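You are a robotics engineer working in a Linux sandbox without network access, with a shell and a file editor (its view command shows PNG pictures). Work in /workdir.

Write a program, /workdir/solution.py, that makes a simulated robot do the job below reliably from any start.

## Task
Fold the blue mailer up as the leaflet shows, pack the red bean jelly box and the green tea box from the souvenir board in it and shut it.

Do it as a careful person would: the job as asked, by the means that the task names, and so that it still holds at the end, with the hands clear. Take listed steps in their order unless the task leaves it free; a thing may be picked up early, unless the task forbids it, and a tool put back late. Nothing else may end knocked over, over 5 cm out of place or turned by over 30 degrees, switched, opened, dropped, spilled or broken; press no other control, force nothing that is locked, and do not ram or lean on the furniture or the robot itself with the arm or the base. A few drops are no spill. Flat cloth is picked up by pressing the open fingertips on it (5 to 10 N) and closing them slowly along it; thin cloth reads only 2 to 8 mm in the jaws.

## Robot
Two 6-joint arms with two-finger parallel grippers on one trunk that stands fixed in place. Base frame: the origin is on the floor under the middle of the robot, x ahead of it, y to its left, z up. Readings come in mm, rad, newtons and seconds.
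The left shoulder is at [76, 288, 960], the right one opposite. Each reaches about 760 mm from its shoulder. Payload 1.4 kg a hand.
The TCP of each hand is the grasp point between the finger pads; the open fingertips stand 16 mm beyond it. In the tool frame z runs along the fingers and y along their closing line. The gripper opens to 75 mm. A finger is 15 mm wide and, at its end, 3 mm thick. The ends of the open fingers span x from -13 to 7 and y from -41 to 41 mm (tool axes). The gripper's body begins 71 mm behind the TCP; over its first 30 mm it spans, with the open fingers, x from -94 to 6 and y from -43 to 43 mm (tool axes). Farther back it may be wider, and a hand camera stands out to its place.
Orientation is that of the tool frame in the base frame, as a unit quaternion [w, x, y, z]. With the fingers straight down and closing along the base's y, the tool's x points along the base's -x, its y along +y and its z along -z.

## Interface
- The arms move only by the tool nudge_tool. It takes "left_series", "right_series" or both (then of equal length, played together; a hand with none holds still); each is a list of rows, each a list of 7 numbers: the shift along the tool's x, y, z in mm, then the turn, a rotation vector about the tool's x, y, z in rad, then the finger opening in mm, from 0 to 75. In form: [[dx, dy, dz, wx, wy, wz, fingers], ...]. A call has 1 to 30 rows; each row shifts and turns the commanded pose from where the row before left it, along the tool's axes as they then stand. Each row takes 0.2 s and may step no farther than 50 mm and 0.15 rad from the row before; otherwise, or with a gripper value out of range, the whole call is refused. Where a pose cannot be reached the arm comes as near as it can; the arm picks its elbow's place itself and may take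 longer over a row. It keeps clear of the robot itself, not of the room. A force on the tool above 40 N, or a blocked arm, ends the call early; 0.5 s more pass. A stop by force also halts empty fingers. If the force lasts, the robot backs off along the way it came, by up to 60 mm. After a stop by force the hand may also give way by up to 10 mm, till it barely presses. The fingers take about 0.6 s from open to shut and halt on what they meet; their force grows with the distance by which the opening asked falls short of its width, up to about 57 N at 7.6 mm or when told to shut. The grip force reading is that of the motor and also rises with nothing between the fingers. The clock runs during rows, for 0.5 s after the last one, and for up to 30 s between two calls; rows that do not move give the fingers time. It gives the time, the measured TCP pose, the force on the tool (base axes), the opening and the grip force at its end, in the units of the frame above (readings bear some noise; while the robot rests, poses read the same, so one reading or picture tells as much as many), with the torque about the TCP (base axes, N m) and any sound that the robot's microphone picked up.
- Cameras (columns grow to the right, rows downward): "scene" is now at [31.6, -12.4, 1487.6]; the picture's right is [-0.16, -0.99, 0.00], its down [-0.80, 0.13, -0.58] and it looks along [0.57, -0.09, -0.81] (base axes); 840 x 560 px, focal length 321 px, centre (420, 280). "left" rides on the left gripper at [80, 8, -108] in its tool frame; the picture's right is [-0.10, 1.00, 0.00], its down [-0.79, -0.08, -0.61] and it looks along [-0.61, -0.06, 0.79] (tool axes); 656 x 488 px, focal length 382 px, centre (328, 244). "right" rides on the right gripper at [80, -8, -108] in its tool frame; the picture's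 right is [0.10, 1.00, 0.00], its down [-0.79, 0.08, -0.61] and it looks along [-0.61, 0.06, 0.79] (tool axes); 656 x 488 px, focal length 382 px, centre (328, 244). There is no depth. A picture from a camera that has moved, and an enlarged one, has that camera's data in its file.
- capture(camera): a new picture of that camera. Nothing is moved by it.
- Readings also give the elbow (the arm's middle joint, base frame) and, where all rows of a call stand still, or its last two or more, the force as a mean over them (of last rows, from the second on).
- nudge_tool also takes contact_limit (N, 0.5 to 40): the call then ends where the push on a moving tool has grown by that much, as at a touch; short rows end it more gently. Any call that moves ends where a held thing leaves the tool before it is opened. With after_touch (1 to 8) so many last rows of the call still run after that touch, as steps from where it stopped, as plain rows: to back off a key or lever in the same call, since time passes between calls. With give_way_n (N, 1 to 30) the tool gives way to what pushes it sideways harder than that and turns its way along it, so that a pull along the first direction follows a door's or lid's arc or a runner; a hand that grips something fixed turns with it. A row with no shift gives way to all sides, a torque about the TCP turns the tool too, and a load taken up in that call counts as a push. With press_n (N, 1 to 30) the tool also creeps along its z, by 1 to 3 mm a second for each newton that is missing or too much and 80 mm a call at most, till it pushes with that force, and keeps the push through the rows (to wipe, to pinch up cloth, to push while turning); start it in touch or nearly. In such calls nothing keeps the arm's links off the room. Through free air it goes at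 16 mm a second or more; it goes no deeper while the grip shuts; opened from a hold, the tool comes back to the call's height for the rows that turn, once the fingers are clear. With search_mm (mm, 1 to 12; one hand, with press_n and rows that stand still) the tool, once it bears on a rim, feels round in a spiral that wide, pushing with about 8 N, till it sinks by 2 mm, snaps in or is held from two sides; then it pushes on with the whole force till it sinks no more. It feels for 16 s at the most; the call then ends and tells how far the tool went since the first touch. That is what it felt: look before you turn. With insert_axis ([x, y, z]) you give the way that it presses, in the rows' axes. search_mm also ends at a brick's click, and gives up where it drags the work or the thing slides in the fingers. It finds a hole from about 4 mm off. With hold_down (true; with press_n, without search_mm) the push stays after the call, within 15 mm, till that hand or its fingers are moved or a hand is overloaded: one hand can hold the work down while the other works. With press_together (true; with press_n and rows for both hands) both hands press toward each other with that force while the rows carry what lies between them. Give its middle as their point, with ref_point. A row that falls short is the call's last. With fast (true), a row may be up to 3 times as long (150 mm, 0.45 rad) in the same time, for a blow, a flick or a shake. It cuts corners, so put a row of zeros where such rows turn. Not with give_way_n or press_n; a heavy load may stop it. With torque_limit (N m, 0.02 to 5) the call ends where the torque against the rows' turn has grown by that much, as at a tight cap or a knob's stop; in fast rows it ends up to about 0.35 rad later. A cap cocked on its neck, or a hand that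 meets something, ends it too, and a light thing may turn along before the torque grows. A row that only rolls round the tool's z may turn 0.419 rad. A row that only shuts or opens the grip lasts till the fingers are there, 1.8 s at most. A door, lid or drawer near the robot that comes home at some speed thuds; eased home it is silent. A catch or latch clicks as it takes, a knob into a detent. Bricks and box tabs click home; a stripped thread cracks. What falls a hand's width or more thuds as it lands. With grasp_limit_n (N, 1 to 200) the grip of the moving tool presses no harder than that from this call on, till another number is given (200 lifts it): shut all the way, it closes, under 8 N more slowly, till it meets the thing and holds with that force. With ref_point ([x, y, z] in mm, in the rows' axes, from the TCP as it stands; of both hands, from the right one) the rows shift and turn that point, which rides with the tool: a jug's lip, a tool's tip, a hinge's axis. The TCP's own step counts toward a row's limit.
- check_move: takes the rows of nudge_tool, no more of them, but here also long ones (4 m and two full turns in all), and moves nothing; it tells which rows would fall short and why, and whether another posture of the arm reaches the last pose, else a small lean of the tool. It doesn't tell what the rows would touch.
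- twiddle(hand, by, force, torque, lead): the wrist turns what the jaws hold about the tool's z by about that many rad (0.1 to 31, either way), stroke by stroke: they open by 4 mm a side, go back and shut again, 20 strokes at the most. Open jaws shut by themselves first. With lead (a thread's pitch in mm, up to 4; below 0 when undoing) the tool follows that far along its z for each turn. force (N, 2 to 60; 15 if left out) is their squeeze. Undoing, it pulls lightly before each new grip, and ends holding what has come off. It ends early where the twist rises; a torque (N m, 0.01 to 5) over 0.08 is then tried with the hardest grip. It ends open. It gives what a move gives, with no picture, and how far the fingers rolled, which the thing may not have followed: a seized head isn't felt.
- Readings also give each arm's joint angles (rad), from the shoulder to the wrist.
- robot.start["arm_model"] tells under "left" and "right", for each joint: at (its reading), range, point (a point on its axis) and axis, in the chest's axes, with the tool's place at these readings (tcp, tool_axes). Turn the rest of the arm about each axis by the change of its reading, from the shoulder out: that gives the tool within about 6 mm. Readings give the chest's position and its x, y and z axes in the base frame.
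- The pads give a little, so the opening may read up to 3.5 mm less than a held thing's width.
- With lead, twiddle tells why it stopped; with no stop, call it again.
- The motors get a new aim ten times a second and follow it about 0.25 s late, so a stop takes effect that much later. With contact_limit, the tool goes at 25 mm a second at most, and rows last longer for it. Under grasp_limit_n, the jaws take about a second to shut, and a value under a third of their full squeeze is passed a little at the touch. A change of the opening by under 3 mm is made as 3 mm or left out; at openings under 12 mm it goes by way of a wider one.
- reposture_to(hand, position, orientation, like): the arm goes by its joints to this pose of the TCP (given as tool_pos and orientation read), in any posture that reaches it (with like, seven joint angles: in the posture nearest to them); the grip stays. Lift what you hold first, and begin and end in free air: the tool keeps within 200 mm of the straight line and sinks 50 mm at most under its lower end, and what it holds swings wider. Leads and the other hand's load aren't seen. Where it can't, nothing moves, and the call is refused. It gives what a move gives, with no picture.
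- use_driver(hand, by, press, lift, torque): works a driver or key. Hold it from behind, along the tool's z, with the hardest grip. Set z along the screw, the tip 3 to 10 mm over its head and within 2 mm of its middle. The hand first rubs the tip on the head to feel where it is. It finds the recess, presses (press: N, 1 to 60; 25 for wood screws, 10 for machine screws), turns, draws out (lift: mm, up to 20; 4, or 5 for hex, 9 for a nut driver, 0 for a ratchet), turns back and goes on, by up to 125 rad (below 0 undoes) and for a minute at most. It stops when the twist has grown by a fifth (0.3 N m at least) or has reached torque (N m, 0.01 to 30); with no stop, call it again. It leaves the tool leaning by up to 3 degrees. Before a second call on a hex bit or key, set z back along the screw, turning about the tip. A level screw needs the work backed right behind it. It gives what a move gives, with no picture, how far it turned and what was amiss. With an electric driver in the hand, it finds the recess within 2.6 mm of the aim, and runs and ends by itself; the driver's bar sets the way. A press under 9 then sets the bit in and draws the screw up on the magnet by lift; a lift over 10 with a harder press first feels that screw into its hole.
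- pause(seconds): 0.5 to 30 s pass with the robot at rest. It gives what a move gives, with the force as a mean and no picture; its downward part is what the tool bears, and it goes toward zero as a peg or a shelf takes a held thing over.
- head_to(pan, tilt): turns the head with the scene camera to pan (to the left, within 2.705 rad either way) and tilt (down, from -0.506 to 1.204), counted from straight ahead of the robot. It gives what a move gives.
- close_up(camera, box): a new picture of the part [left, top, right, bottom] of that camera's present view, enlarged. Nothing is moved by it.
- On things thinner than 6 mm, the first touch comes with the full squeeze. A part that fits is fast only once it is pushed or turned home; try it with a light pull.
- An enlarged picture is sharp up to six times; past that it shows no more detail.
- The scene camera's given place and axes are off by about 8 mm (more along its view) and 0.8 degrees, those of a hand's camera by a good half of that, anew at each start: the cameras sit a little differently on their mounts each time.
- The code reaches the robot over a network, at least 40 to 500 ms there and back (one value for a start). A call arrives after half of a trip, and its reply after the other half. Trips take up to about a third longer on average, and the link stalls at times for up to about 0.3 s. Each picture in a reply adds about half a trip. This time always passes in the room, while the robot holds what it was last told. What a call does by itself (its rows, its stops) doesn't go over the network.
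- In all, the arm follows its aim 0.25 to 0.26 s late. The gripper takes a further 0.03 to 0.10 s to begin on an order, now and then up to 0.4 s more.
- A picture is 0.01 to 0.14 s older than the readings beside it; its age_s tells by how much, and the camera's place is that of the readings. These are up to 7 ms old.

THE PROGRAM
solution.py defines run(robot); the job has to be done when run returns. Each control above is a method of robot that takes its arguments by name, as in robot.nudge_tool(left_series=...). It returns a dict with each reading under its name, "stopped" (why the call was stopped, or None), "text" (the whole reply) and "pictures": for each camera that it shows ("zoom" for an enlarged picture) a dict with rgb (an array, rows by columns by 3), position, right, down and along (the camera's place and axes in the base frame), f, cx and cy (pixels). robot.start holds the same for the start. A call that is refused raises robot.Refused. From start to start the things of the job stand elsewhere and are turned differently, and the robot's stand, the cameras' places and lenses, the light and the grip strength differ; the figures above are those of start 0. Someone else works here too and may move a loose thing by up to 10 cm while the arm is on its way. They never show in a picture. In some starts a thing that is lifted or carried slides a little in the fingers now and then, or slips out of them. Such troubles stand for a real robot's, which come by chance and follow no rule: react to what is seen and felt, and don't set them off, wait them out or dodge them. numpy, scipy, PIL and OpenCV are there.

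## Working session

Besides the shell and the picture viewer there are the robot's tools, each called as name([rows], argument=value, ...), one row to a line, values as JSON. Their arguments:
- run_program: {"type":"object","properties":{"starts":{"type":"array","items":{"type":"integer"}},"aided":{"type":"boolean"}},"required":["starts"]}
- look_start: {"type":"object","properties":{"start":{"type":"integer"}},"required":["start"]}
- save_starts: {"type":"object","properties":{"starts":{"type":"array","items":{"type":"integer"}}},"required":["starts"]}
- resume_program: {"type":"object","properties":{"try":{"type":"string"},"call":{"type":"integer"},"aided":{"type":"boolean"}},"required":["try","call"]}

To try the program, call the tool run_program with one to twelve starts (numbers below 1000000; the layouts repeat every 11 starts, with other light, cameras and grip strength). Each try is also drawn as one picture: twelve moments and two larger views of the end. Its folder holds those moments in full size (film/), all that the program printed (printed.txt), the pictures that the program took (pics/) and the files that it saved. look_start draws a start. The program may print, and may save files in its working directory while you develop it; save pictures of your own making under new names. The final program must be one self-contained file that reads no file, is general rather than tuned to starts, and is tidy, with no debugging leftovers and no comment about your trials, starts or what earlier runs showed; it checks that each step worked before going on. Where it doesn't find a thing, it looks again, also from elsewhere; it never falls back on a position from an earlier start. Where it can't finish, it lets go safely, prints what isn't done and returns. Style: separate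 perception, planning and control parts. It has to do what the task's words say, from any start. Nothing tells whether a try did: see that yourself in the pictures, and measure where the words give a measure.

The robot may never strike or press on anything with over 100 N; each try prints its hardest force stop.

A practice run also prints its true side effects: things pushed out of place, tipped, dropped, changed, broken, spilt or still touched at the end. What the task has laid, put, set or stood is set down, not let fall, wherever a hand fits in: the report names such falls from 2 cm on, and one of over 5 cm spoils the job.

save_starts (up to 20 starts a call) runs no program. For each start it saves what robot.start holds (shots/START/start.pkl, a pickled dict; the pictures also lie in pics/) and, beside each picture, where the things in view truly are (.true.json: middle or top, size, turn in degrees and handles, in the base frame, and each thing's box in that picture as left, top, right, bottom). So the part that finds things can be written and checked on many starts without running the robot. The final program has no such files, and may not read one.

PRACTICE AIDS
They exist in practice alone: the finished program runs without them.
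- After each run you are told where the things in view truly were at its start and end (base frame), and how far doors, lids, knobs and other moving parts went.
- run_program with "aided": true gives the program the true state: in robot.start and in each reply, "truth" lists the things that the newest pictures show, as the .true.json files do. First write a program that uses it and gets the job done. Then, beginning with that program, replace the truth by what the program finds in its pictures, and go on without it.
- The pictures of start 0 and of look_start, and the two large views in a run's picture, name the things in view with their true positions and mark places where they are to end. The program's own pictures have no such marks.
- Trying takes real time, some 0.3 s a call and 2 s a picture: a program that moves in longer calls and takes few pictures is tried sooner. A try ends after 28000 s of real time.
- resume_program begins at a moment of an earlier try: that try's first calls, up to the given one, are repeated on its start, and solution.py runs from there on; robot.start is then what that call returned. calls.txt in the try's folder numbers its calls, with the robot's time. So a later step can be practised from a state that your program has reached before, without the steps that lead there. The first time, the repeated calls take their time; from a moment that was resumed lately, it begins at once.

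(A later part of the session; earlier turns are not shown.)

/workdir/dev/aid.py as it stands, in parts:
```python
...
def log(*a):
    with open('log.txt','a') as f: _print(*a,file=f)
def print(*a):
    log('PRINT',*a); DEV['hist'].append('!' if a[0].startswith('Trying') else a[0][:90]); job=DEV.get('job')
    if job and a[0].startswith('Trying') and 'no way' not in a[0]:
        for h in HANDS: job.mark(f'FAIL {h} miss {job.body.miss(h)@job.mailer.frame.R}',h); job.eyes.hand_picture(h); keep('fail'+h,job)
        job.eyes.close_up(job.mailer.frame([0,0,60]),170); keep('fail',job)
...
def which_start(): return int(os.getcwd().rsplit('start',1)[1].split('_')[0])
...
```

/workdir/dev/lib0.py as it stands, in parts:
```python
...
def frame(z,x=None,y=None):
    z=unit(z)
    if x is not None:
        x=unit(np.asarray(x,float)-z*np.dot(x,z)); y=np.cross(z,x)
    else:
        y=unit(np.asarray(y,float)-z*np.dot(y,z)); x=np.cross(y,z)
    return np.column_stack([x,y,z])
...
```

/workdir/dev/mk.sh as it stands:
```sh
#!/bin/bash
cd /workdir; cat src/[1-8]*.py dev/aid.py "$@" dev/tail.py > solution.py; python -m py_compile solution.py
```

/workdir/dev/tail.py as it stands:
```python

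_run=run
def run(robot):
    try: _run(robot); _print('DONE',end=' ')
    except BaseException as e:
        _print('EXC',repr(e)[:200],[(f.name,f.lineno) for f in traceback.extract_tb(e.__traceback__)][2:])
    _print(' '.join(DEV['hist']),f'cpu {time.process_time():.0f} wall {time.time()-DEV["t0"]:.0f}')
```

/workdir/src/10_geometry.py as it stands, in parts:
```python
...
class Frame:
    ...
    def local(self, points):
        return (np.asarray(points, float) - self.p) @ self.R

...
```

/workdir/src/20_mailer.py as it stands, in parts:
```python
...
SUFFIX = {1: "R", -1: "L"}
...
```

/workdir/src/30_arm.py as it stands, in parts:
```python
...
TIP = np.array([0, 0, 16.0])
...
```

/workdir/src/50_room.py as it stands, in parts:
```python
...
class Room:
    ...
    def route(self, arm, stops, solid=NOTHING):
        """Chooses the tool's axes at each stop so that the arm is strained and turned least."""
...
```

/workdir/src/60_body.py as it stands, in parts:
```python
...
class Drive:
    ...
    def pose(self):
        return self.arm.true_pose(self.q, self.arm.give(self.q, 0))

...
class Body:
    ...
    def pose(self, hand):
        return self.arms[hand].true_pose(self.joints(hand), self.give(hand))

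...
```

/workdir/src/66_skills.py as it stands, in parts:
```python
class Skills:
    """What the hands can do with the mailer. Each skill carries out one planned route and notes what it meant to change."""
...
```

```bash
cd /workdir && cat > dev/sag.py <<'E'
import glob,re,sys
for d in sorted(glob.glob('runs/08[0-9]_*')+glob.glob('runs/09[1-9]_*')):
    try: L=open(d+'/log.txt').read().splitlines()
    except: continue
    a={}; seq=[]; step=None; after=None; ob=[]
    for i,l in enumerate(L):
        if l.startswith('SAW'):
            for k,v in re.findall(r'(\w+)=(-?\d+)',l): a[k]=int(v)
            if step and 'fold up the back' in step: seq.append(f"B{a.get('back')}({ob[-1] if ob else ''})")
            if step and 'fold up the front' in step: seq.append(f"F{a.get('front')}")
            step=None
        if l.startswith('STEP'):
            step=l
            if i+1<len(L) and 'SLIDE' in L[i+1]: step=None; continue
            if 'back wall upright' in l: seq.append(f"u{a.get('back')}")
            if 'roll the side' in l: seq.append(f"roll{l.split(':')[0][-1]}{l.split(':')[1][1]}[b{a.get('back')} f{a.get('front')}]")
        if 'overbend' in l:
            m=re.search(r'(\d+)N after (\d+)',l)
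            if m: ob.append(m.group(1)+'N '+m.group(2))
        if 'SOUND' in l and step and 'roll' in step and (not seq or seq[-1]!='click'): seq.append('click')
        if 'STOP' in l and step and 'roll' in step: seq.append('STOP')
    if seq: print(d[5:].replace('start',''),' '.join(seq))
E
python dev/sag.py | tail -75
```

```text
081_2 uNone rollLl[bNone fNone] click rollRr[bNone fNone] click
081_3 uNone rollLl[bNone fNone] rollLl[bNone fNone] rollLl[bNone fNone] rollLl[bNone fNone]
081_5 uNone rollLl[bNone fNone] click rollRr[bNone fNone] click
081_6 uNone uNone uNone rollLl[bNone fNone] click rollRr[bNone fNone] click
081_8 uNone rollLl[bNone fNone] click rollRr[bNone fNone] click
081_9 uNone rollLl[bNone fNone] click rollRr[bNone fNone] STOP rollRl[bNone fNone] rollRl[bNone fNone] rollRl[bNone fNone]
083_22 F83 B89() u71 rollLl[b91 f84] click rollRr[b91 f88] STOP STOP rollRr[b91 f88] click
083_23 F80 B88() u73 rollLl[b87 f81] click rollRr[b87 f88] click
083_24 F82 B89() u72 rollLl[b88 f82] click rollRr[b88 f88] click
083_25 F81 B93() u80 rollLl[b91 f82] click STOP rollLl[b91 f88] rollRr[b91 f88] click
083_27 F80 B87() u71 rollLl[b87 f81] click rollRr[b87 f88] click
083_28 F79 B89() u73 rollLl[b88 f80] click rollRr[b88 f88] click
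083_30 F78 B90() u73 rollLl[b88 f81] click rollRr[b88 f88] click
083_31 F81 B88() u65 u76 u81 rollLl[b86 f80] click rollRr[b89 f88] rollRr[b89 f88] rollRr[b89 f88] rollRr[b89 f88] rollRr[b89 f88]
083_32 F79 B94() u73 rollLl[b91 f80] click rollRr[b91 f88] click
084_31 rollRr[bNone fNone]
085_33 F80 B89() u72 rollLl[b88 f84] click rollRr[b88 f88] click
085_34 F81 B89() u74 rollLl[b88 f82] click rollRr[b88 f88] click
085_35 F79 B88() u75 rollLl[b87 f82] click rollRr[b87 f88] click
085_36 F80 B91() u74 rollLl[b90 f82] click rollRr[b90 f88] STOP click
085_37 F80 B88() u76 rollLl[b88 f84] click rollRr[b88 f88] click
085_38 F83 B89() u73 rollLl[b89 f82] click rollRr[b89 f88] click
085_39 F76 B89() u67 u81 rollLl[b88 f79] click rollRr[b88 f88] click
085_40 F21 F21 F21 F21 F21
085_41 F79 B85() u70 u83 u83 rollLl[b83 f82] click rollRr[b89 f88] click
085_42 F77 B89() u76 rollLl[b88 f79] click rollRr[b88 f88] click
085_43 F77 B89() u78 rollLl[b89 f79] click rollRr[b89 f88] click
086_44 F77 B92() u73 rollLl[b91 f82] click rollRr[b91 f88] STOP rollRr[b91 f88] click
086_45 F78 B88() u46 u65 u65 u65 u65
086_46 F78 B91() u77 rollLl[b92 f82] click rollRr[b89 f88] click
086_47 F81 B91() u76 rollLl[b89 f81] click rollRr[b89 f88] click
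086_48 F84 B90() u73 rollLl[b90 f82] click rollRr[b90 f88] click
086_49 F80 B88() u73 rollLl[b88 f83] click rollRr[b88 f88] click
086_50 F77 B90() u75 rollLl[b87 f79] click rollRr[b87 f88] click
086_51 F79 B90() u74 rollLl[b88 f78] click rollRr[b88 f88] click
086_52 F79 B91() u78 u86 rollLl[b88 f80] click rollRr[b88 f88] click
086_53 F78 B89() u72 rollLl[b90 f81] click rollRr[b90 f88] click
086_54 F78 B88() u78 rollLl[b89 f81] click rollRr[b89 f88] STOP click
086_62 F81 B90() u75 rollLl[b91 f81] click rollRr[b91 f88] click
087_55 F82 B90() u74 rollLl[b90 f84] click rollRr[b90 f88] click
087_56 F78 B88() u73 rollLl[b86 f83] click rollRr[b89 f88] click
087_57 F79 B91() u74 rollLl[b90 f83] click rollRr[b90 f88] click
087_58 F80 B90() u74 rollLl[b90 f81] click rollRr[b90 f88] click
087_59 F80 B89() u74 rollLl[b90 f85] click rollRr[b90 f88] click
087_60 F81 B88() u73 rollLl[b87 f83] rollLl[b87 f88] click rollRr[b87 f88] click
087_61 F23 F18 F18 F73 B86() F79 u69 u85 u85 rollLl[b85 f83] click rollRr[b89 f88] click
087_63 F79 B91() u78 rollLl[b87 f81] click rollRr[b87 f88] click
087_64 F79 B85() u70 u85 u85 rollLl[b85 f82] click rollRr[b89 f88] click
087_65 F20 F80 B89() u75 rollLl[b89 f81] click rollRr[b89 f88] click
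087_67 F79 B84() B89() u74 rollLl[b88 f82] click rollRr[b88 f88] STOP click rollRr[b88 f88]
087_73 F129
088_66 F82 B90() u77 rollLl[b91 f83] click rollRr[b91 f88] click
088_68 F82 B89() u73 rollLl[b89 f83] click rollRr[b89 f88] click
088_69 F82 B93() u77 rollLl[b91 f83] click rollRr[b91 f88] click
088_70 F80 B89() u74 rollLl[b90 f83] click rollRr[b90 f88] click
088_71 F79 B88() u75 rollLl[b87 f81] click rollRr[b87 f88] click
088_72 F80 B88() u73 rollLl[b91 f81] click STOP rollLl[b91 f88] rollRr[b91 f88] click
088_74 F79 B90() u74 rollLl[b89 f83] click rollRr[b89 f88] click
088_75 F79 B89() u78 u84 rollLl[b89 f81] click rollRr[b89 f88] click
088_76 F79 B89() u71 rollLl[b87 f81] click rollRr[b87 f88] click
088_83 F80 B89() u76 rollLl[b88 f81] click rollRr[b88 f88] click
088_84 F78 B89() u75 rollLl[b88 f80] click rollRr[b88 f88] STOP rollRr[b88 f88] click
088_95 F124
089_106 F79 B89(14N 148) u74 rollLl[b87 f81] click rollRr[b87 f88] click
089_117 F15 F80 B94(9N 150) u72 rollLl[b91 f82] click rollRr[b91 f88] click
089_128 F81 B91(12N 149) u76 rollLl[b86 f82] click rollRr[b89 f88] click
089_77 F73 B89(13N 148) u72 rollLl[b88 f85] click rollRr[b88 f88] click
089_78 F79 B88(5N 148) u71 rollLl[b88 f83] click rollRr[b88 f88] click
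089_79 F78 B91(15N 150) u76 rollLl[b92 f83] click rollRr[b89 f88] click
089_80 F78 B89(9N 149) u74 rollLl[b88 f82] click rollRr[b88 f88] click
089_81 F78 B89(12N 148) u74 rollLl[b88 f83] click rollRr[b88 f88] click
089_82 F79 B87(13N 147) u72 rollLl[b87 f83] click rollRr[b87 f88] click
089_85 F80 B88(12N 148) u77 rollLl[b87 f64] u84 rollLl[b87 f83] click rollRr[b87 f88] click
089_94 F80 B89(15N 149) u76 rollLl[b86 f82] click rollRr[b89 f88] click
089_96 F79 B90(15N 148) u72 rollLl[b89 f81] click rollRr[b89 f88] click
```

```bash
cd /workdir && cat > dev/verify.py <<'E'
import sys,glob,os
from PIL import Image, ImageDraw
run=sys.argv[1]
ds=sorted(glob.glob(f'runs/{run}_*'))
W,H=270,180
im=Image.new('RGB',(W*6,H*((len(ds)+1)//2)))
for k,d in enumerate(ds):
    z=sorted(glob.glob(d+'/pics/*_zoom.png'),key=lambda p:int(os.path.basename(p).split('_')[0]))
    n=[int(os.path.basename(p).split('_')[0]) for p in z]
    first=[i for i in range(len(n)) if i==0 or n[i]-n[i-1]>3]
    multi=[i for i in first if i+1<len(n) and n[i+1]-n[i]<=3]
    for j,i in enumerate((multi[-1],first[-2],first[-1])):
        p=Image.open(z[i]).convert('RGB').crop((150,70,690,430+60)).resize((W,H)); ImageDraw.Draw(p).text((3,3),d.split('start')[1]+' '+str(n[i]),fill=(255,255,0))
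        im.paste(p,(((k%2)*3+j)*W,(k//2)*H))
im.save(f'/tmp/v{run}.png')
E
python dev/verify.py 090
```

```text
(no output)
```

View /tmp/v090.png

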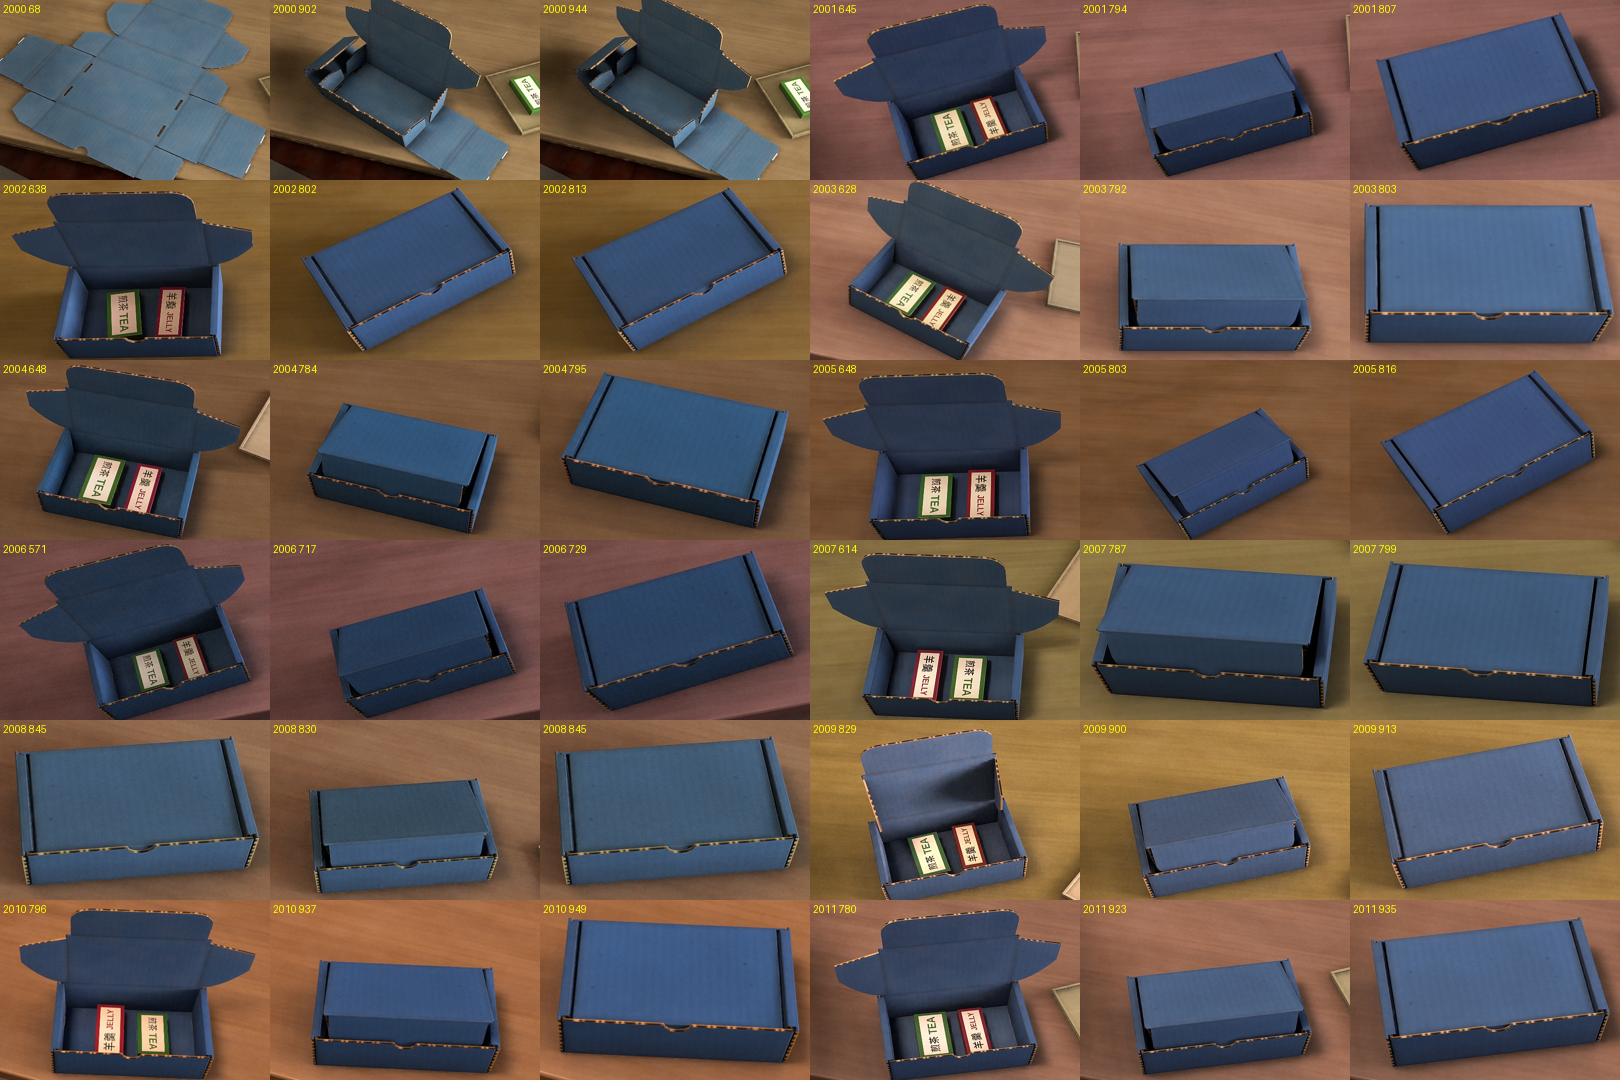

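```bash
cd /workdir && cat dev/e45.py; cat > dev/e46.py <<'E'
DEV['marks']=False
_roll=Skills.roll_side
def _r(self,route,side):
    name="roll the side wall "+SUFFIX[side]
    DEV['marks']=which_start()==2000 or self.tries[name]>1
    log('  ROLLPOSE',route.hand,[(self.mailer.frame.local(a.pose(TIP)).round().astype(int).tolist(),a.grip) for a in route.aims],(self.mailer.frame.R.T@route.aims[-2].pose.R).T.round(2).tolist())
    try: _roll(self,route,side)
    finally: DEV['marks']=False
Skills.roll_side=_r
_mk=Skills.mark
def _m2(self,tag,hand=None,name=None,pic=False): _mk(self,tag,hand,name,DEV['marks'])
Skills.mark=_m2
E
bash dev/mk.sh dev/e46.py && echo ok
```

```text
TRIES=5
DEV['marks']=False
_find=Eyes.find_good; BLIND=set()
def _blind(self,name,*a):
    job=DEV['job']; k=which_start()%3
    if name not in BLIND and len(job.latched)==2 and (k==0 and name==next(iter(job.loose)) or k==1 and job.tries[PACK+name]):
        BLIND.add(name); return None
    return _find(self,name,*a)
Eyes.find_good=_blind
def _lh(self,g,name,*a): DEV['hist'].append('H'+str(bool(g))[0]); log('HANDLOOK'); _fg(self.eyes,g,name)
wrap(Job,'look_from_hands',_lh)
ok
```

run_program(starts=[2000,3001,3002,3003,3004,3005,3006,3007,3008,3009,3010,3012], aided=true)

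```text
start 2000: the program ran to its end; ended at 1723 s after 1033 calls; force stops 3, the hardest at 42 N; side effects: none; picture: runs/091_start2000/film.png
truly, at the start (base frame, mm): blue mailer middle [380.0, 290.0, 748.0], turned -90.0 degrees; red bean jelly box middle [583.0, -46.0, 763.0], turned 47.0 degrees; blue mailer inside top [384.0, 290.0, 749.0], turned -90.0 degrees; green tea box middle [511.0, 20.0, 763.0], turned 47.0 degrees; blue mailer left inner wall middle [381.0, 487.0, 748.0], turned to 0.0 degrees (shut 90.0, open 0.0); blue mailer left front ear middle [293.0, 405.0, 748.0], turned to -0.0 degrees (shut 90.0, open 0.0); blue mailer left wall top middle [381.0, 452.0, 748.0], turned to 0.0 degrees (shut 90.0, open 0.0); blue mailer left outer wall middle [380.0, 416.0, 748.0], turned to -0.0 degrees (shut 90.0, open 0.0); blue mailer left back ear middle [468.0, 404.0, 748.0], turned to 0.0 degrees (shut 90.0, open 0.0); blue mailer front wall middle [291.0, 290.0, 748.0], turned to 0.0 degrees (shut 90.0, open 0.0); blue mailer left lid wing middle [557.0, 395.0, 748.0], turned to 0.0 degrees (shut 90.0, open 0.0); blue mailer back wall middle [469.0, 289.0, 748.0], turned to -0.0 degrees (shut 90.0, open 0.0)
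truly, at the end (base frame, mm): blue mailer middle [389.0, 257.0, 748.0], turned -99.0 degrees; red bean jelly box middle [583.0, -46.0, 763.0], turned 47.0 degrees; blue mailer inside top [393.0, 257.0, 749.0], turned -99.0 degrees; green tea box middle [511.0, 20.0, 763.0], turned 47.0 degrees; blue mailer left inner wall middle [407.0, 370.0, 827.0], turned to 74.6 degrees (shut 90.0, open 0.0); blue mailer left wall top middle [410.0, 391.0, 802.0], turned to 10.8 degrees (shut 90.0, open 0.0); blue mailer left front ear middle [367.0, 353.0, 783.0], turned to 88.4 degrees (shut 90.0, open 0.0); blue mailer left lid wing middle [472.0, 352.0, 868.0], turned to -1.3 degrees (shut 90.0, open 0.0); blue mailer left outer wall middle [407.0, 370.0, 774.0], turned to 51.5 degrees (shut 90.0, open 0.0); blue mailer left back ear middle [437.0, 342.0, 781.0], turned to 87.2 degrees (shut 90.0, open 0.0); blue mailer tuck flap middle [461.0, 246.0, 951.0], turned to 2.5 degrees (shut 90.0, open 0.0); blue mailer front wall middle [329.0, 267.0, 780.0], turned to 81.0 degrees (shut 90.0, open 0.0); blue mailer lid middle [456.0, 247.0, 868.0], turned to 1.0 degrees (shut 90.0, open 0.0); blue mailer back wall middle [448.0, 248.0, 781.0], turned to 84.6 degrees (shut 90.0, open 0.0); blue mailer right front ear middle [340.0, 174.0, 783.0], turned to 89.2 degrees (shut 90.0, open 0.0); blue mailer right lid wing middle [439.0, 142.0, 868.0], turned to 0.2 degrees (shut 90.0, open 0.0)
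truly, parts that move: blue mailer left inner wall turns from 90 (shut) to 0 (open) degrees: 0 at the start, -0.1 to 127 on the way, 74.6 at the end; blue mailer left front ear turns from 90 (shut) to 0 (open) degrees: -0 at the start, -2.1 to 151.2 on the way, 88.4 at the end; blue mailer left wall top turns from 90 (shut) to 0 (open) degrees: 0 at the start, -6.9 to 75 on the way, 10.8 at the end; blue mailer left outer wall turns from 90 (shut) to 0 (open) degrees: -0 at the start, -0.1 to 90.4 on the way, 51.5 at the end; blue mailer left back ear turns from 90 (shut) to 0 (open) degrees: 0 at the start, -17.4 to 147.1 on the way, 87.2 at the end; blue mailer front wall turns from 90 (shut) to 0 (open) degrees: 0 at the start, 0 to 136.1 on the way, 81 at the end; blue mailer left lid wing turns from 90 (shut) to 0 (open) degrees: 0 at the start, -1.4 to 0.1 on the way, -1.3 at the end; blue mailer back wall turns from 90 (shut) to 0 (open) degrees: -0 at the start, -0.7 to 143.9 on the way, 84.6 at the end
DONE rais-front rais-front rais-front ~ ! rais-front ~ rais-tuck ~ lift-lid fold-the ~ fold-the ~ fold-bearL fold-bearR ~ fold-fearL set-back fold-fearR rais-L set-back set-back ~ ~ roll-L set-back roll-L set-back roll-L ! set-back roll-L ! set-back roll-L ! Gave up (could not set the back wall upright): the mailer is not folded up, the red bean j cpu 182 wall 2847

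start 3001: the program ran to its end; ended at 1605 s after 814 calls; force stops 0; side effects: none; picture: runs/091_start3001/film.png
truly, at the start (base frame, mm): blue mailer middle [380.0, 290.0, 748.0], turned -90.0 degrees; red bean jelly box middle [583.0, -46.0, 763.0], turned 47.0 degrees; blue mailer inside top [384.0, 290.0, 749.0], turned -90.0 degrees; green tea box middle [511.0, 20.0, 763.0], turned 47.0 degrees; blue mailer front wall middle [291.0, 290.0, 748.0], turned to 0.0 degrees (shut 90.0, open 0.0); blue mailer left front ear middle [293.0, 405.0, 748.0], turned to -0.0 degrees (shut 90.0, open 0.0); blue mailer right front ear middle [292.0, 175.0, 748.0], turned to -0.0 degrees (shut 90.0, open 0.0); blue mailer left outer wall middle [380.0, 416.0, 748.0], turned to -0.0 degrees (shut 90.0, open 0.0); blue mailer right outer wall middle [379.0, 164.0, 748.0], turned to -0.0 degrees (shut 90.0, open 0.0); blue mailer left wall top middle [381.0, 452.0, 748.0], turned to 0.0 degrees (shut 90.0, open 0.0); blue mailer right wall top middle [379.0, 128.0, 748.0], turned to 0.0 degrees (shut 90.0, open 0.0); blue mailer back wall middle [469.0, 289.0, 748.0], turned to -0.0 degrees (shut 90.0, open 0.0); blue mailer left inner wall middle [381.0, 487.0, 748.0], turned to 0.0 degrees (shut 90.0, open 0.0); blue mailer left back ear middle [468.0, 404.0, 748.0], turned to 0.0 degrees (shut 90.0, open 0.0); blue mailer right inner wall middle [379.0, 93.0, 748.0], turned to 0.0 degrees (shut 90.0, open 0.0); blue mailer right back ear middle [467.0, 174.0, 748.0], turned to 0.0 degrees (shut 90.0, open 0.0)
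truly, at the end (base frame, mm): blue mailer middle [384.0, 200.0, 748.0], turned -90.0 degrees; green tea box middle [386.0, 230.0, 759.0], turned -1.0 degrees; blue mailer left wall top middle [384.0, 291.0, 813.0], turned to 86.9 degrees (shut 90.0, open 0.0); blue mailer left front ear middle [352.0, 291.0, 779.0], turned to 89.5 degrees (shut 90.0, open 0.0); blue mailer left outer wall middle [384.0, 294.0, 781.0], turned to 89.6 degrees (shut 90.0, open 0.0); blue mailer left inner wall middle [384.0, 287.0, 781.0], turned to 92.4 degrees (shut 90.0, open 0.0); blue mailer left lid wing middle [385.0, 280.0, 787.0], turned to 96.7 degrees (shut 90.0, open 0.0); blue mailer left back ear middle [414.0, 291.0, 779.0], turned to 89.5 degrees (shut 90.0, open 0.0); blue mailer lid middle [384.0, 200.0, 811.0], turned to 91.4 degrees (shut 90.0, open 0.0); blue mailer front wall middle [327.0, 200.0, 780.0], turned to 89.4 degrees (shut 90.0, open 0.0); blue mailer tuck flap middle [330.0, 200.0, 779.0], turned to 88.2 degrees (shut 90.0, open 0.0); blue mailer back wall middle [440.0, 201.0, 781.0], turned to 91.0 degrees (shut 90.0, open 0.0); blue mailer right wall top middle [384.0, 110.0, 813.0], turned to 82.6 degrees (shut 90.0, open 0.0); blue mailer right lid wing middle [385.0, 122.0, 787.0], turned to 99.1 degrees (shut 90.0, open 0.0); blue mailer right front ear middle [352.0, 110.0, 779.0], turned to 89.5 degrees (shut 90.0, open 0.0); blue mailer right inner wall middle [384.0, 114.0, 782.0], turned to 96.7 degrees (shut 90.0, open 0.0)
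truly, parts that move: blue mailer front wall turns from 90 (shut) to 0 (open) degrees: 0 at the start, 0 to 136.8 on the way, 89.4 at the end; blue mailer left front ear turns from 90 (shut) to 0 (open) degrees: -0 at the start, -2.8 to 154.8 on the way, 89.5 at the end; blue mailer right front ear turns from 90 (shut) to 0 (open) degrees: -0 at the start, -2.8 to 150.6 on the way, 89.5 at the end; blue mailer left outer wall turns from 90 (shut) to 0 (open) degrees: -0 at the start, -0.2 to 90.4 on the way, 89.6 at the end; blue mailer right outer wall turns from 90 (shut) to 0 (open) degrees: -0 at the start, -0 to 90.4 on the way, 89.6 at the end; blue mailer left wall top turns from 90 (shut) to 0 (open) degrees: 0 at the start, -0.2 to 98.1 on the way, 86.9 at the end; blue mailer right wall top turns from 90 (shut) to 0 (open) degrees: 0 at the start, 0 to 98.2 on the way, 82.6 at the end; blue mailer back wall turns from 90 (shut) to 0 (open) degrees: -0 at the start, -0.1 to 148.6 on the way, 91 at the end
DONE rais-front rais-front ~ rais-tuck ~ lift-lid fold-the ~ fold-the ~ fold-bearL fold-bearL fold-bearR fold-fearL fold-fearR rais-L set-back roll-L rais-R ~ roll-R pack-red pack-green fold-wingL fold-wingR bend-tuck tuck-lid tuck-lid shut-lid The mailer is folded up, packed and shut. cpu 155 wall 2588

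start 3002: the program ran to its end; ended at 1797 s after 809 calls; force stops 0; side effects: none; picture: runs/091_start3002/film.png
truly, at the start (base frame, mm): blue mailer middle [426.0, 267.0, 747.0], turned -61.0 degrees; red bean jelly box middle [577.0, -98.0, 762.0], turned 8.0 degrees; blue mailer inside top [430.0, 269.0, 748.0], turned -61.0 degrees; green tea box middle [564.0, -5.0, 761.0], turned 8.0 degrees; blue mailer left front ear middle [294.0, 325.0, 747.0], turned to -0.0 degrees (shut 90.0, open 0.0); blue mailer left outer wall middle [365.0, 377.0, 747.0], turned to -0.0 degrees (shut 90.0, open 0.0); blue mailer front wall middle [349.0, 224.0, 747.0], turned to 0.0 degrees (shut 90.0, open 0.0); blue mailer left wall top middle [347.0, 409.0, 747.0], turned to 0.0 degrees (shut 90.0, open 0.0); blue mailer left inner wall middle [330.0, 439.0, 747.0], turned to 0.0 degrees (shut 90.0, open 0.0); blue mailer left back ear middle [447.0, 411.0, 747.0], turned to 0.0 degrees (shut 90.0, open 0.0); blue mailer back wall middle [504.0, 311.0, 747.0], turned to -0.0 degrees (shut 90.0, open 0.0); blue mailer right front ear middle [406.0, 124.0, 747.0], turned to -0.0 degrees (shut 90.0, open 0.0); blue mailer right outer wall middle [488.0, 157.0, 747.0], turned to -0.0 degrees (shut 90.0, open 0.0); blue mailer left lid wing middle [529.0, 446.0, 747.0], turned to 0.0 degrees (shut 90.0, open 0.0); blue mailer right wall top middle [505.0, 126.0, 747.0], turned to 0.0 degrees (shut 90.0, open 0.0); blue mailer right back ear middle [559.0, 210.0, 747.0], turned to 0.0 degrees (shut 90.0, open 0.0)
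truly, at the end (base frame, mm): blue mailer middle [407.0, 169.0, 747.0], turned -63.0 degrees; green tea box middle [401.0, 198.0, 758.0], turned 25.0 degrees; blue mailer left wall top middle [366.0, 249.0, 812.0], turned to 87.1 degrees (shut 90.0, open 0.0); blue mailer left outer wall middle [364.0, 252.0, 780.0], turned to 89.6 degrees (shut 90.0, open 0.0); blue mailer left inner wall middle [368.0, 246.0, 780.0], turned to 92.3 degrees (shut 90.0, open 0.0); blue mailer left lid wing middle [371.0, 242.0, 786.0], turned to 93.0 degrees (shut 90.0, open 0.0); blue mailer left front ear middle [338.0, 235.0, 778.0], turned to 89.5 degrees (shut 90.0, open 0.0); blue mailer lid middle [407.0, 169.0, 810.0], turned to 91.4 degrees (shut 90.0, open 0.0); blue mailer back wall middle [457.0, 195.0, 780.0], turned to 91.0 degrees (shut 90.0, open 0.0); blue mailer tuck flap middle [359.0, 145.0, 778.0], turned to 88.2 degrees (shut 90.0, open 0.0); blue mailer front wall middle [356.0, 143.0, 779.0], turned to 89.4 degrees (shut 90.0, open 0.0)
truly, parts that move: blue mailer left front ear turns from 90 (shut) to 0 (open) degrees: -0 at the start, -3.8 to 153.2 on the way, 89.5 at the end; blue mailer left outer wall turns from 90 (shut) to 0 (open) degrees: -0 at the start, -0.1 to 90.4 on the way, 89.6 at the end; blue mailer front wall turns from 90 (shut) to 0 (open) degrees: 0 at the start, 0 to 137.5 on the way, 89.4 at the end; blue mailer left wall top turns from 90 (shut) to 0 (open) degrees: 0 at the start, 0 to 92.4 on the way, 87.1 at the end; blue mailer left inner wall turns from 90 (shut) to 0 (open) degrees: 0 at the start, 0 to 109.4 on the way, 92.3 at the end; blue mailer left back ear turns from 90 (shut) to 0 (open) degrees: 0 at the start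, -19.1 to 140.3 on the way, 89.5 at the end; blue mailer back wall turns from 90 (shut) to 0 (open) degrees: -0 at the start, -0.1 to 144.6 on the way, 91 at the end; blue mailer right front ear turns from 90 (shut) to 0 (open) degrees: -0 at the start, -3.8 to 157.5 on the way, 89.5 at the end
DONE rais-front rais-front ~ rais-tuck lift-lid fold-the ~ fold-the ~ fold-bearL fold-bearR fold-fearL fold-fearR rais-L set-back set-back set-back roll-L rais-R roll-R pack-red ~ pack-green fold-wingL fold-wingR bend-tuck tuck-lid tuck-lid shut-lid The mailer is folded up, packed and shut. cpu 150 wall 2853

start 3003: the program ran to its end; ended at 1460 s after 771 calls; force stops 0; side effects: none; picture: runs/091_start3003/film.png
truly, at the start (base frame, mm): blue mailer middle [442.0, 122.0, 744.0], turned -74.0 degrees; red bean jelly box middle [491.0, -261.0, 760.0], turned -116.0 degrees; blue mailer inside top [446.0, 123.0, 746.0], turned -74.0 degrees; green tea box middle [579.0, -303.0, 759.0], turned -116.0 degrees; blue mailer front wall middle [357.0, 97.0, 744.0], turned to 0.0 degrees (shut 90.0, open 0.0); blue mailer right front ear middle [390.0, -13.0, 744.0], turned to -0.0 degrees (shut 90.0, open 0.0); blue mailer left front ear middle [326.0, 208.0, 744.0], turned to -0.0 degrees (shut 90.0, open 0.0); blue mailer right outer wall middle [477.0, 1.0, 744.0], turned to -0.0 degrees (shut 90.0, open 0.0); blue mailer left outer wall middle [407.0, 243.0, 744.0], turned to -0.0 degrees (shut 90.0, open 0.0); blue mailer right wall top middle [487.0, -33.0, 744.0], turned to 0.0 degrees (shut 90.0, open 0.0); blue mailer left wall top middle [397.0, 277.0, 744.0], turned to 0.0 degrees (shut 90.0, open 0.0); blue mailer back wall middle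 [528.0, 147.0, 744.0], turned to -0.0 degrees (shut 90.0, open 0.0); blue mailer right inner wall middle [497.0, -67.0, 744.0], turned to 0.0 degrees (shut 90.0, open 0.0); blue mailer right back ear middle [558.0, 36.0, 744.0], turned to 0.0 degrees (shut 90.0, open 0.0); blue mailer left inner wall middle [387.0, 311.0, 744.0], turned to 0.0 degrees (shut 90.0, open 0.0); blue mailer left back ear middle [494.0, 257.0, 744.0], turned to 0.0 degrees (shut 90.0, open 0.0)
truly, at the end (base frame, mm): blue mailer middle [443.0, 112.0, 744.0], turned -62.0 degrees; blue mailer inside top [446.0, 114.0, 746.0], turned -62.0 degrees; blue mailer left wall top middle [401.0, 192.0, 810.0], turned to 86.0 degrees (shut 90.0, open 0.0); blue mailer left outer wall middle [399.0, 195.0, 777.0], turned to 89.6 degrees (shut 90.0, open 0.0); blue mailer left back ear middle [428.0, 207.0, 775.0], turned to 89.5 degrees (shut 90.0, open 0.0); blue mailer left inner wall middle [403.0, 189.0, 778.0], turned to 93.4 degrees (shut 90.0, open 0.0); blue mailer left front ear middle [373.0, 178.0, 776.0], turned to 89.5 degrees (shut 90.0, open 0.0); blue mailer left lid wing middle [407.0, 183.0, 783.0], turned to 97.8 degrees (shut 90.0, open 0.0); souvenir board middle [537.0, -283.0, 748.0], turned -116.0 degrees; blue mailer lid middle [443.0, 113.0, 807.0], turned to 91.4 degrees (shut 90.0, open 0.0)
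truly, parts that move: blue mailer front wall turns from 90 (shut) to 0 (open) degrees: 0 at the start, 0 to 140.4 on the way, 89.4 at the end; blue mailer right front ear turns from 90 (shut) to 0 (open) degrees: -0 at the start, -8.2 to 146.8 on the way, 89.5 at the end; blue mailer left front ear turns from 90 (shut) to 0 (open) degrees: -0 at the start, -8.2 to 147.4 on the way, 89.5 at the end; blue mailer right outer wall turns from 90 (shut) to 0 (open) degrees: -0 at the start, -0 to 90.4 on the way, 89.6 at the end; blue mailer left outer wall turns from 90 (shut) to 0 (open) degrees: -0 at the start, -0 to 90.4 on the way, 89.6 at the end; blue mailer right wall top turns from 90 (shut) to 0 (open) degrees: 0 at the start, -0.3 to 98.7 on the way, 81.8 at the end; blue mailer left wall top turns from 90 (shut) to 0 (open) degrees: 0 at the start, 0 to 97.8 on the way, 86 at the end; blue mailer back wall turns from 90 (shut) to 0 (open) degrees: -0 at the start, -0 to 148.4 on the way, 91 at the end
DONE rais-front ~ rais-tuck lift-lid ~ fold-the fold-the ~ fold-bearL fold-bearR fold-fearL fold-fearR rais-L set-back roll-L rais-R roll-R pack-red pack-green fold-wingL fold-wingR bend-tuck ~ tuck-lid tuck-lid shut-lid The mailer is folded up, packed and shut. cpu 105 wall 2353

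start 3004: the program ran to its end; ended at 1444 s after 723 calls; force stops 0; side effects: none; picture: runs/091_start3004/film.png
truly, at the start (base frame, mm): blue mailer middle [415.0, 178.0, 748.0], turned -67.0 degrees; red bean jelly box middle [588.0, -74.0, 762.0], turned -170.0 degrees; blue mailer inside top [418.0, 179.0, 749.0], turned -67.0 degrees; green tea box middle [604.0, -161.0, 762.0], turned -170.0 degrees; blue mailer front wall middle [333.0, 143.0, 748.0], turned to 0.0 degrees (shut 90.0, open 0.0); blue mailer left front ear middle [289.0, 249.0, 748.0], turned to -0.0 degrees (shut 90.0, open 0.0); blue mailer right front ear middle [380.0, 38.0, 748.0], turned to -0.0 degrees (shut 90.0, open 0.0); blue mailer left outer wall middle [365.0, 294.0, 748.0], turned to -0.0 degrees (shut 90.0, open 0.0); blue mailer left wall top middle [351.0, 326.0, 748.0], turned to 0.0 degrees (shut 90.0, open 0.0); blue mailer right outer wall middle [465.0, 62.0, 748.0], turned to -0.0 degrees (shut 90.0, open 0.0); blue mailer back wall middle [497.0, 213.0, 748.0], turned to -0.0 degrees (shut 90.0, open 0.0); blue mailer left inner wall middle [337.0, 359.0, 748.0], turned to 0.0 degrees (shut 90.0, open 0.0); blue mailer right wall top middle [479.0, 29.0, 748.0], turned to 0.0 degrees (shut 90.0, open 0.0); blue mailer left back ear middle [450.0, 318.0, 748.0], turned to 0.0 degrees (shut 90.0, open 0.0); blue mailer right back ear middle [541.0, 107.0, 748.0], turned to 0.0 degrees (shut 90.0, open 0.0); blue mailer right inner wall middle [493.0, -3.0, 748.0], turned to 0.0 degrees (shut 90.0, open 0.0)
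truly, at the end (base frame, mm): blue mailer middle [417.0, 113.0, 748.0], turned -90.0 degrees; red bean jelly box middle [424.0, 82.0, 759.0], turned 180.0 degrees; blue mailer inside top [421.0, 113.0, 749.0], turned -90.0 degrees; green tea box middle [424.0, 140.0, 759.0], turned -178.0 degrees; blue mailer left wall top middle [417.0, 203.0, 813.0], turned to 83.3 degrees (shut 90.0, open 0.0); blue mailer left front ear middle [385.0, 203.0, 779.0], turned to 89.5 degrees (shut 90.0, open 0.0); blue mailer left outer wall middle [417.0, 206.0, 781.0], turned to 89.6 degrees (shut 90.0, open 0.0); blue mailer left inner wall middle [417.0, 199.0, 782.0], turned to 96.0 degrees (shut 90.0, open 0.0); blue mailer left lid wing middle [418.0, 191.0, 787.0], turned to 97.7 degrees (shut 90.0, open 0.0); blue mailer front wall middle [360.0, 113.0, 780.0], turned to 89.4 degrees (shut 90.0, open 0.0); blue mailer lid middle [417.0, 113.0, 811.0], turned to 91.4 degrees (shut 90.0, open 0.0); blue mailer tuck flap middle [363.0, 113.0, 779.0], turned to 88.2 degrees (shut 90.0, open 0.0)
truly, parts that move: blue mailer front wall turns from 90 (shut) to 0 (open) degrees: 0 at the start, 0 to 140.7 on the way, 89.4 at the end; blue mailer left front ear turns from 90 (shut) to 0 (open) degrees: -0 at the start, -8.8 to 148.3 on the way, 89.5 at the end; blue mailer right front ear turns from 90 (shut) to 0 (open) degrees: -0 at the start, -8.8 to 152.3 on the way, 89.5 at the end; blue mailer left outer wall turns from 90 (shut) to 0 (open) degrees: -0 at the start, -0 to 90.4 on the way, 89.6 at the end; blue mailer left wall top turns from 90 (shut) to 0 (open) degrees: 0 at the start, 0 to 97.8 on the way, 83.3 at the end; blue mailer right outer wall turns from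 90 (shut) to 0 (open) degrees: -0 at the start, -0.1 to 90.4 on the way, 89.6 at the end; blue mailer back wall turns from 90 (shut) to 0 (open) degrees: -0 at the start, -0 to 147.8 on the way, 91 at the end; blue mailer left inner wall turns from 90 (shut) to 0 (open) degrees: 0 at the start, 0 to 105.8 on the way, 96 at the end
DONE rais-front rais-front ~ rais-tuck lift-lid fold-the fold-the ~ fold-bearL ~ fold-bearR fold-fearL fold-fearR rais-L set-back roll-L rais-R roll-R pack-red pack-green fold-wingL fold-wingR bend-tuck tuck-lid shut-lid The mailer is folded up, packed and shut. cpu 108 wall 2366

start 3005: the program ran to its end; ended at 1368 s after 761 calls; force stops 0; side effects: none; picture: runs/091_start3005/film.png
truly, at the start (base frame, mm): blue mailer middle [422.0, 282.0, 746.0], turned -55.0 degrees; red bean jelly box middle [566.0, -69.0, 761.0], turned 166.0 degrees; blue mailer inside top [426.0, 284.0, 748.0], turned -55.0 degrees; green tea box middle [542.0, -168.0, 762.0], turned 166.0 degrees; blue mailer front wall middle [350.0, 231.0, 746.0], turned to 0.0 degrees (shut 90.0, open 0.0); blue mailer left front ear middle [284.0, 326.0, 746.0], turned to -0.0 degrees (shut 90.0, open 0.0); blue mailer left outer wall middle [350.0, 385.0, 746.0], turned to -0.0 degrees (shut 90.0, open 0.0); blue mailer left wall top middle [329.0, 414.0, 746.0], turned to 0.0 degrees (shut 90.0, open 0.0); blue mailer right front ear middle [417.0, 138.0, 746.0], turned to -0.0 degrees (shut 90.0, open 0.0); blue mailer left inner wall middle [309.0, 443.0, 746.0], turned to 0.0 degrees (shut 90.0, open 0.0); blue mailer back wall middle [495.0, 333.0, 746.0], turned to -0.0 degrees (shut 90.0, open 0.0); blue mailer right outer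 wall middle [495.0, 179.0, 746.0], turned to -0.0 degrees (shut 90.0, open 0.0); blue mailer left back ear middle [428.0, 427.0, 746.0], turned to 0.0 degrees (shut 90.0, open 0.0); blue mailer right wall top middle [515.0, 150.0, 746.0], turned to 0.0 degrees (shut 90.0, open 0.0); blue mailer right back ear middle [560.0, 238.0, 746.0], turned to 0.0 degrees (shut 90.0, open 0.0); blue mailer right inner wall middle [536.0, 121.0, 746.0], turned to 0.0 degrees (shut 90.0, open 0.0)
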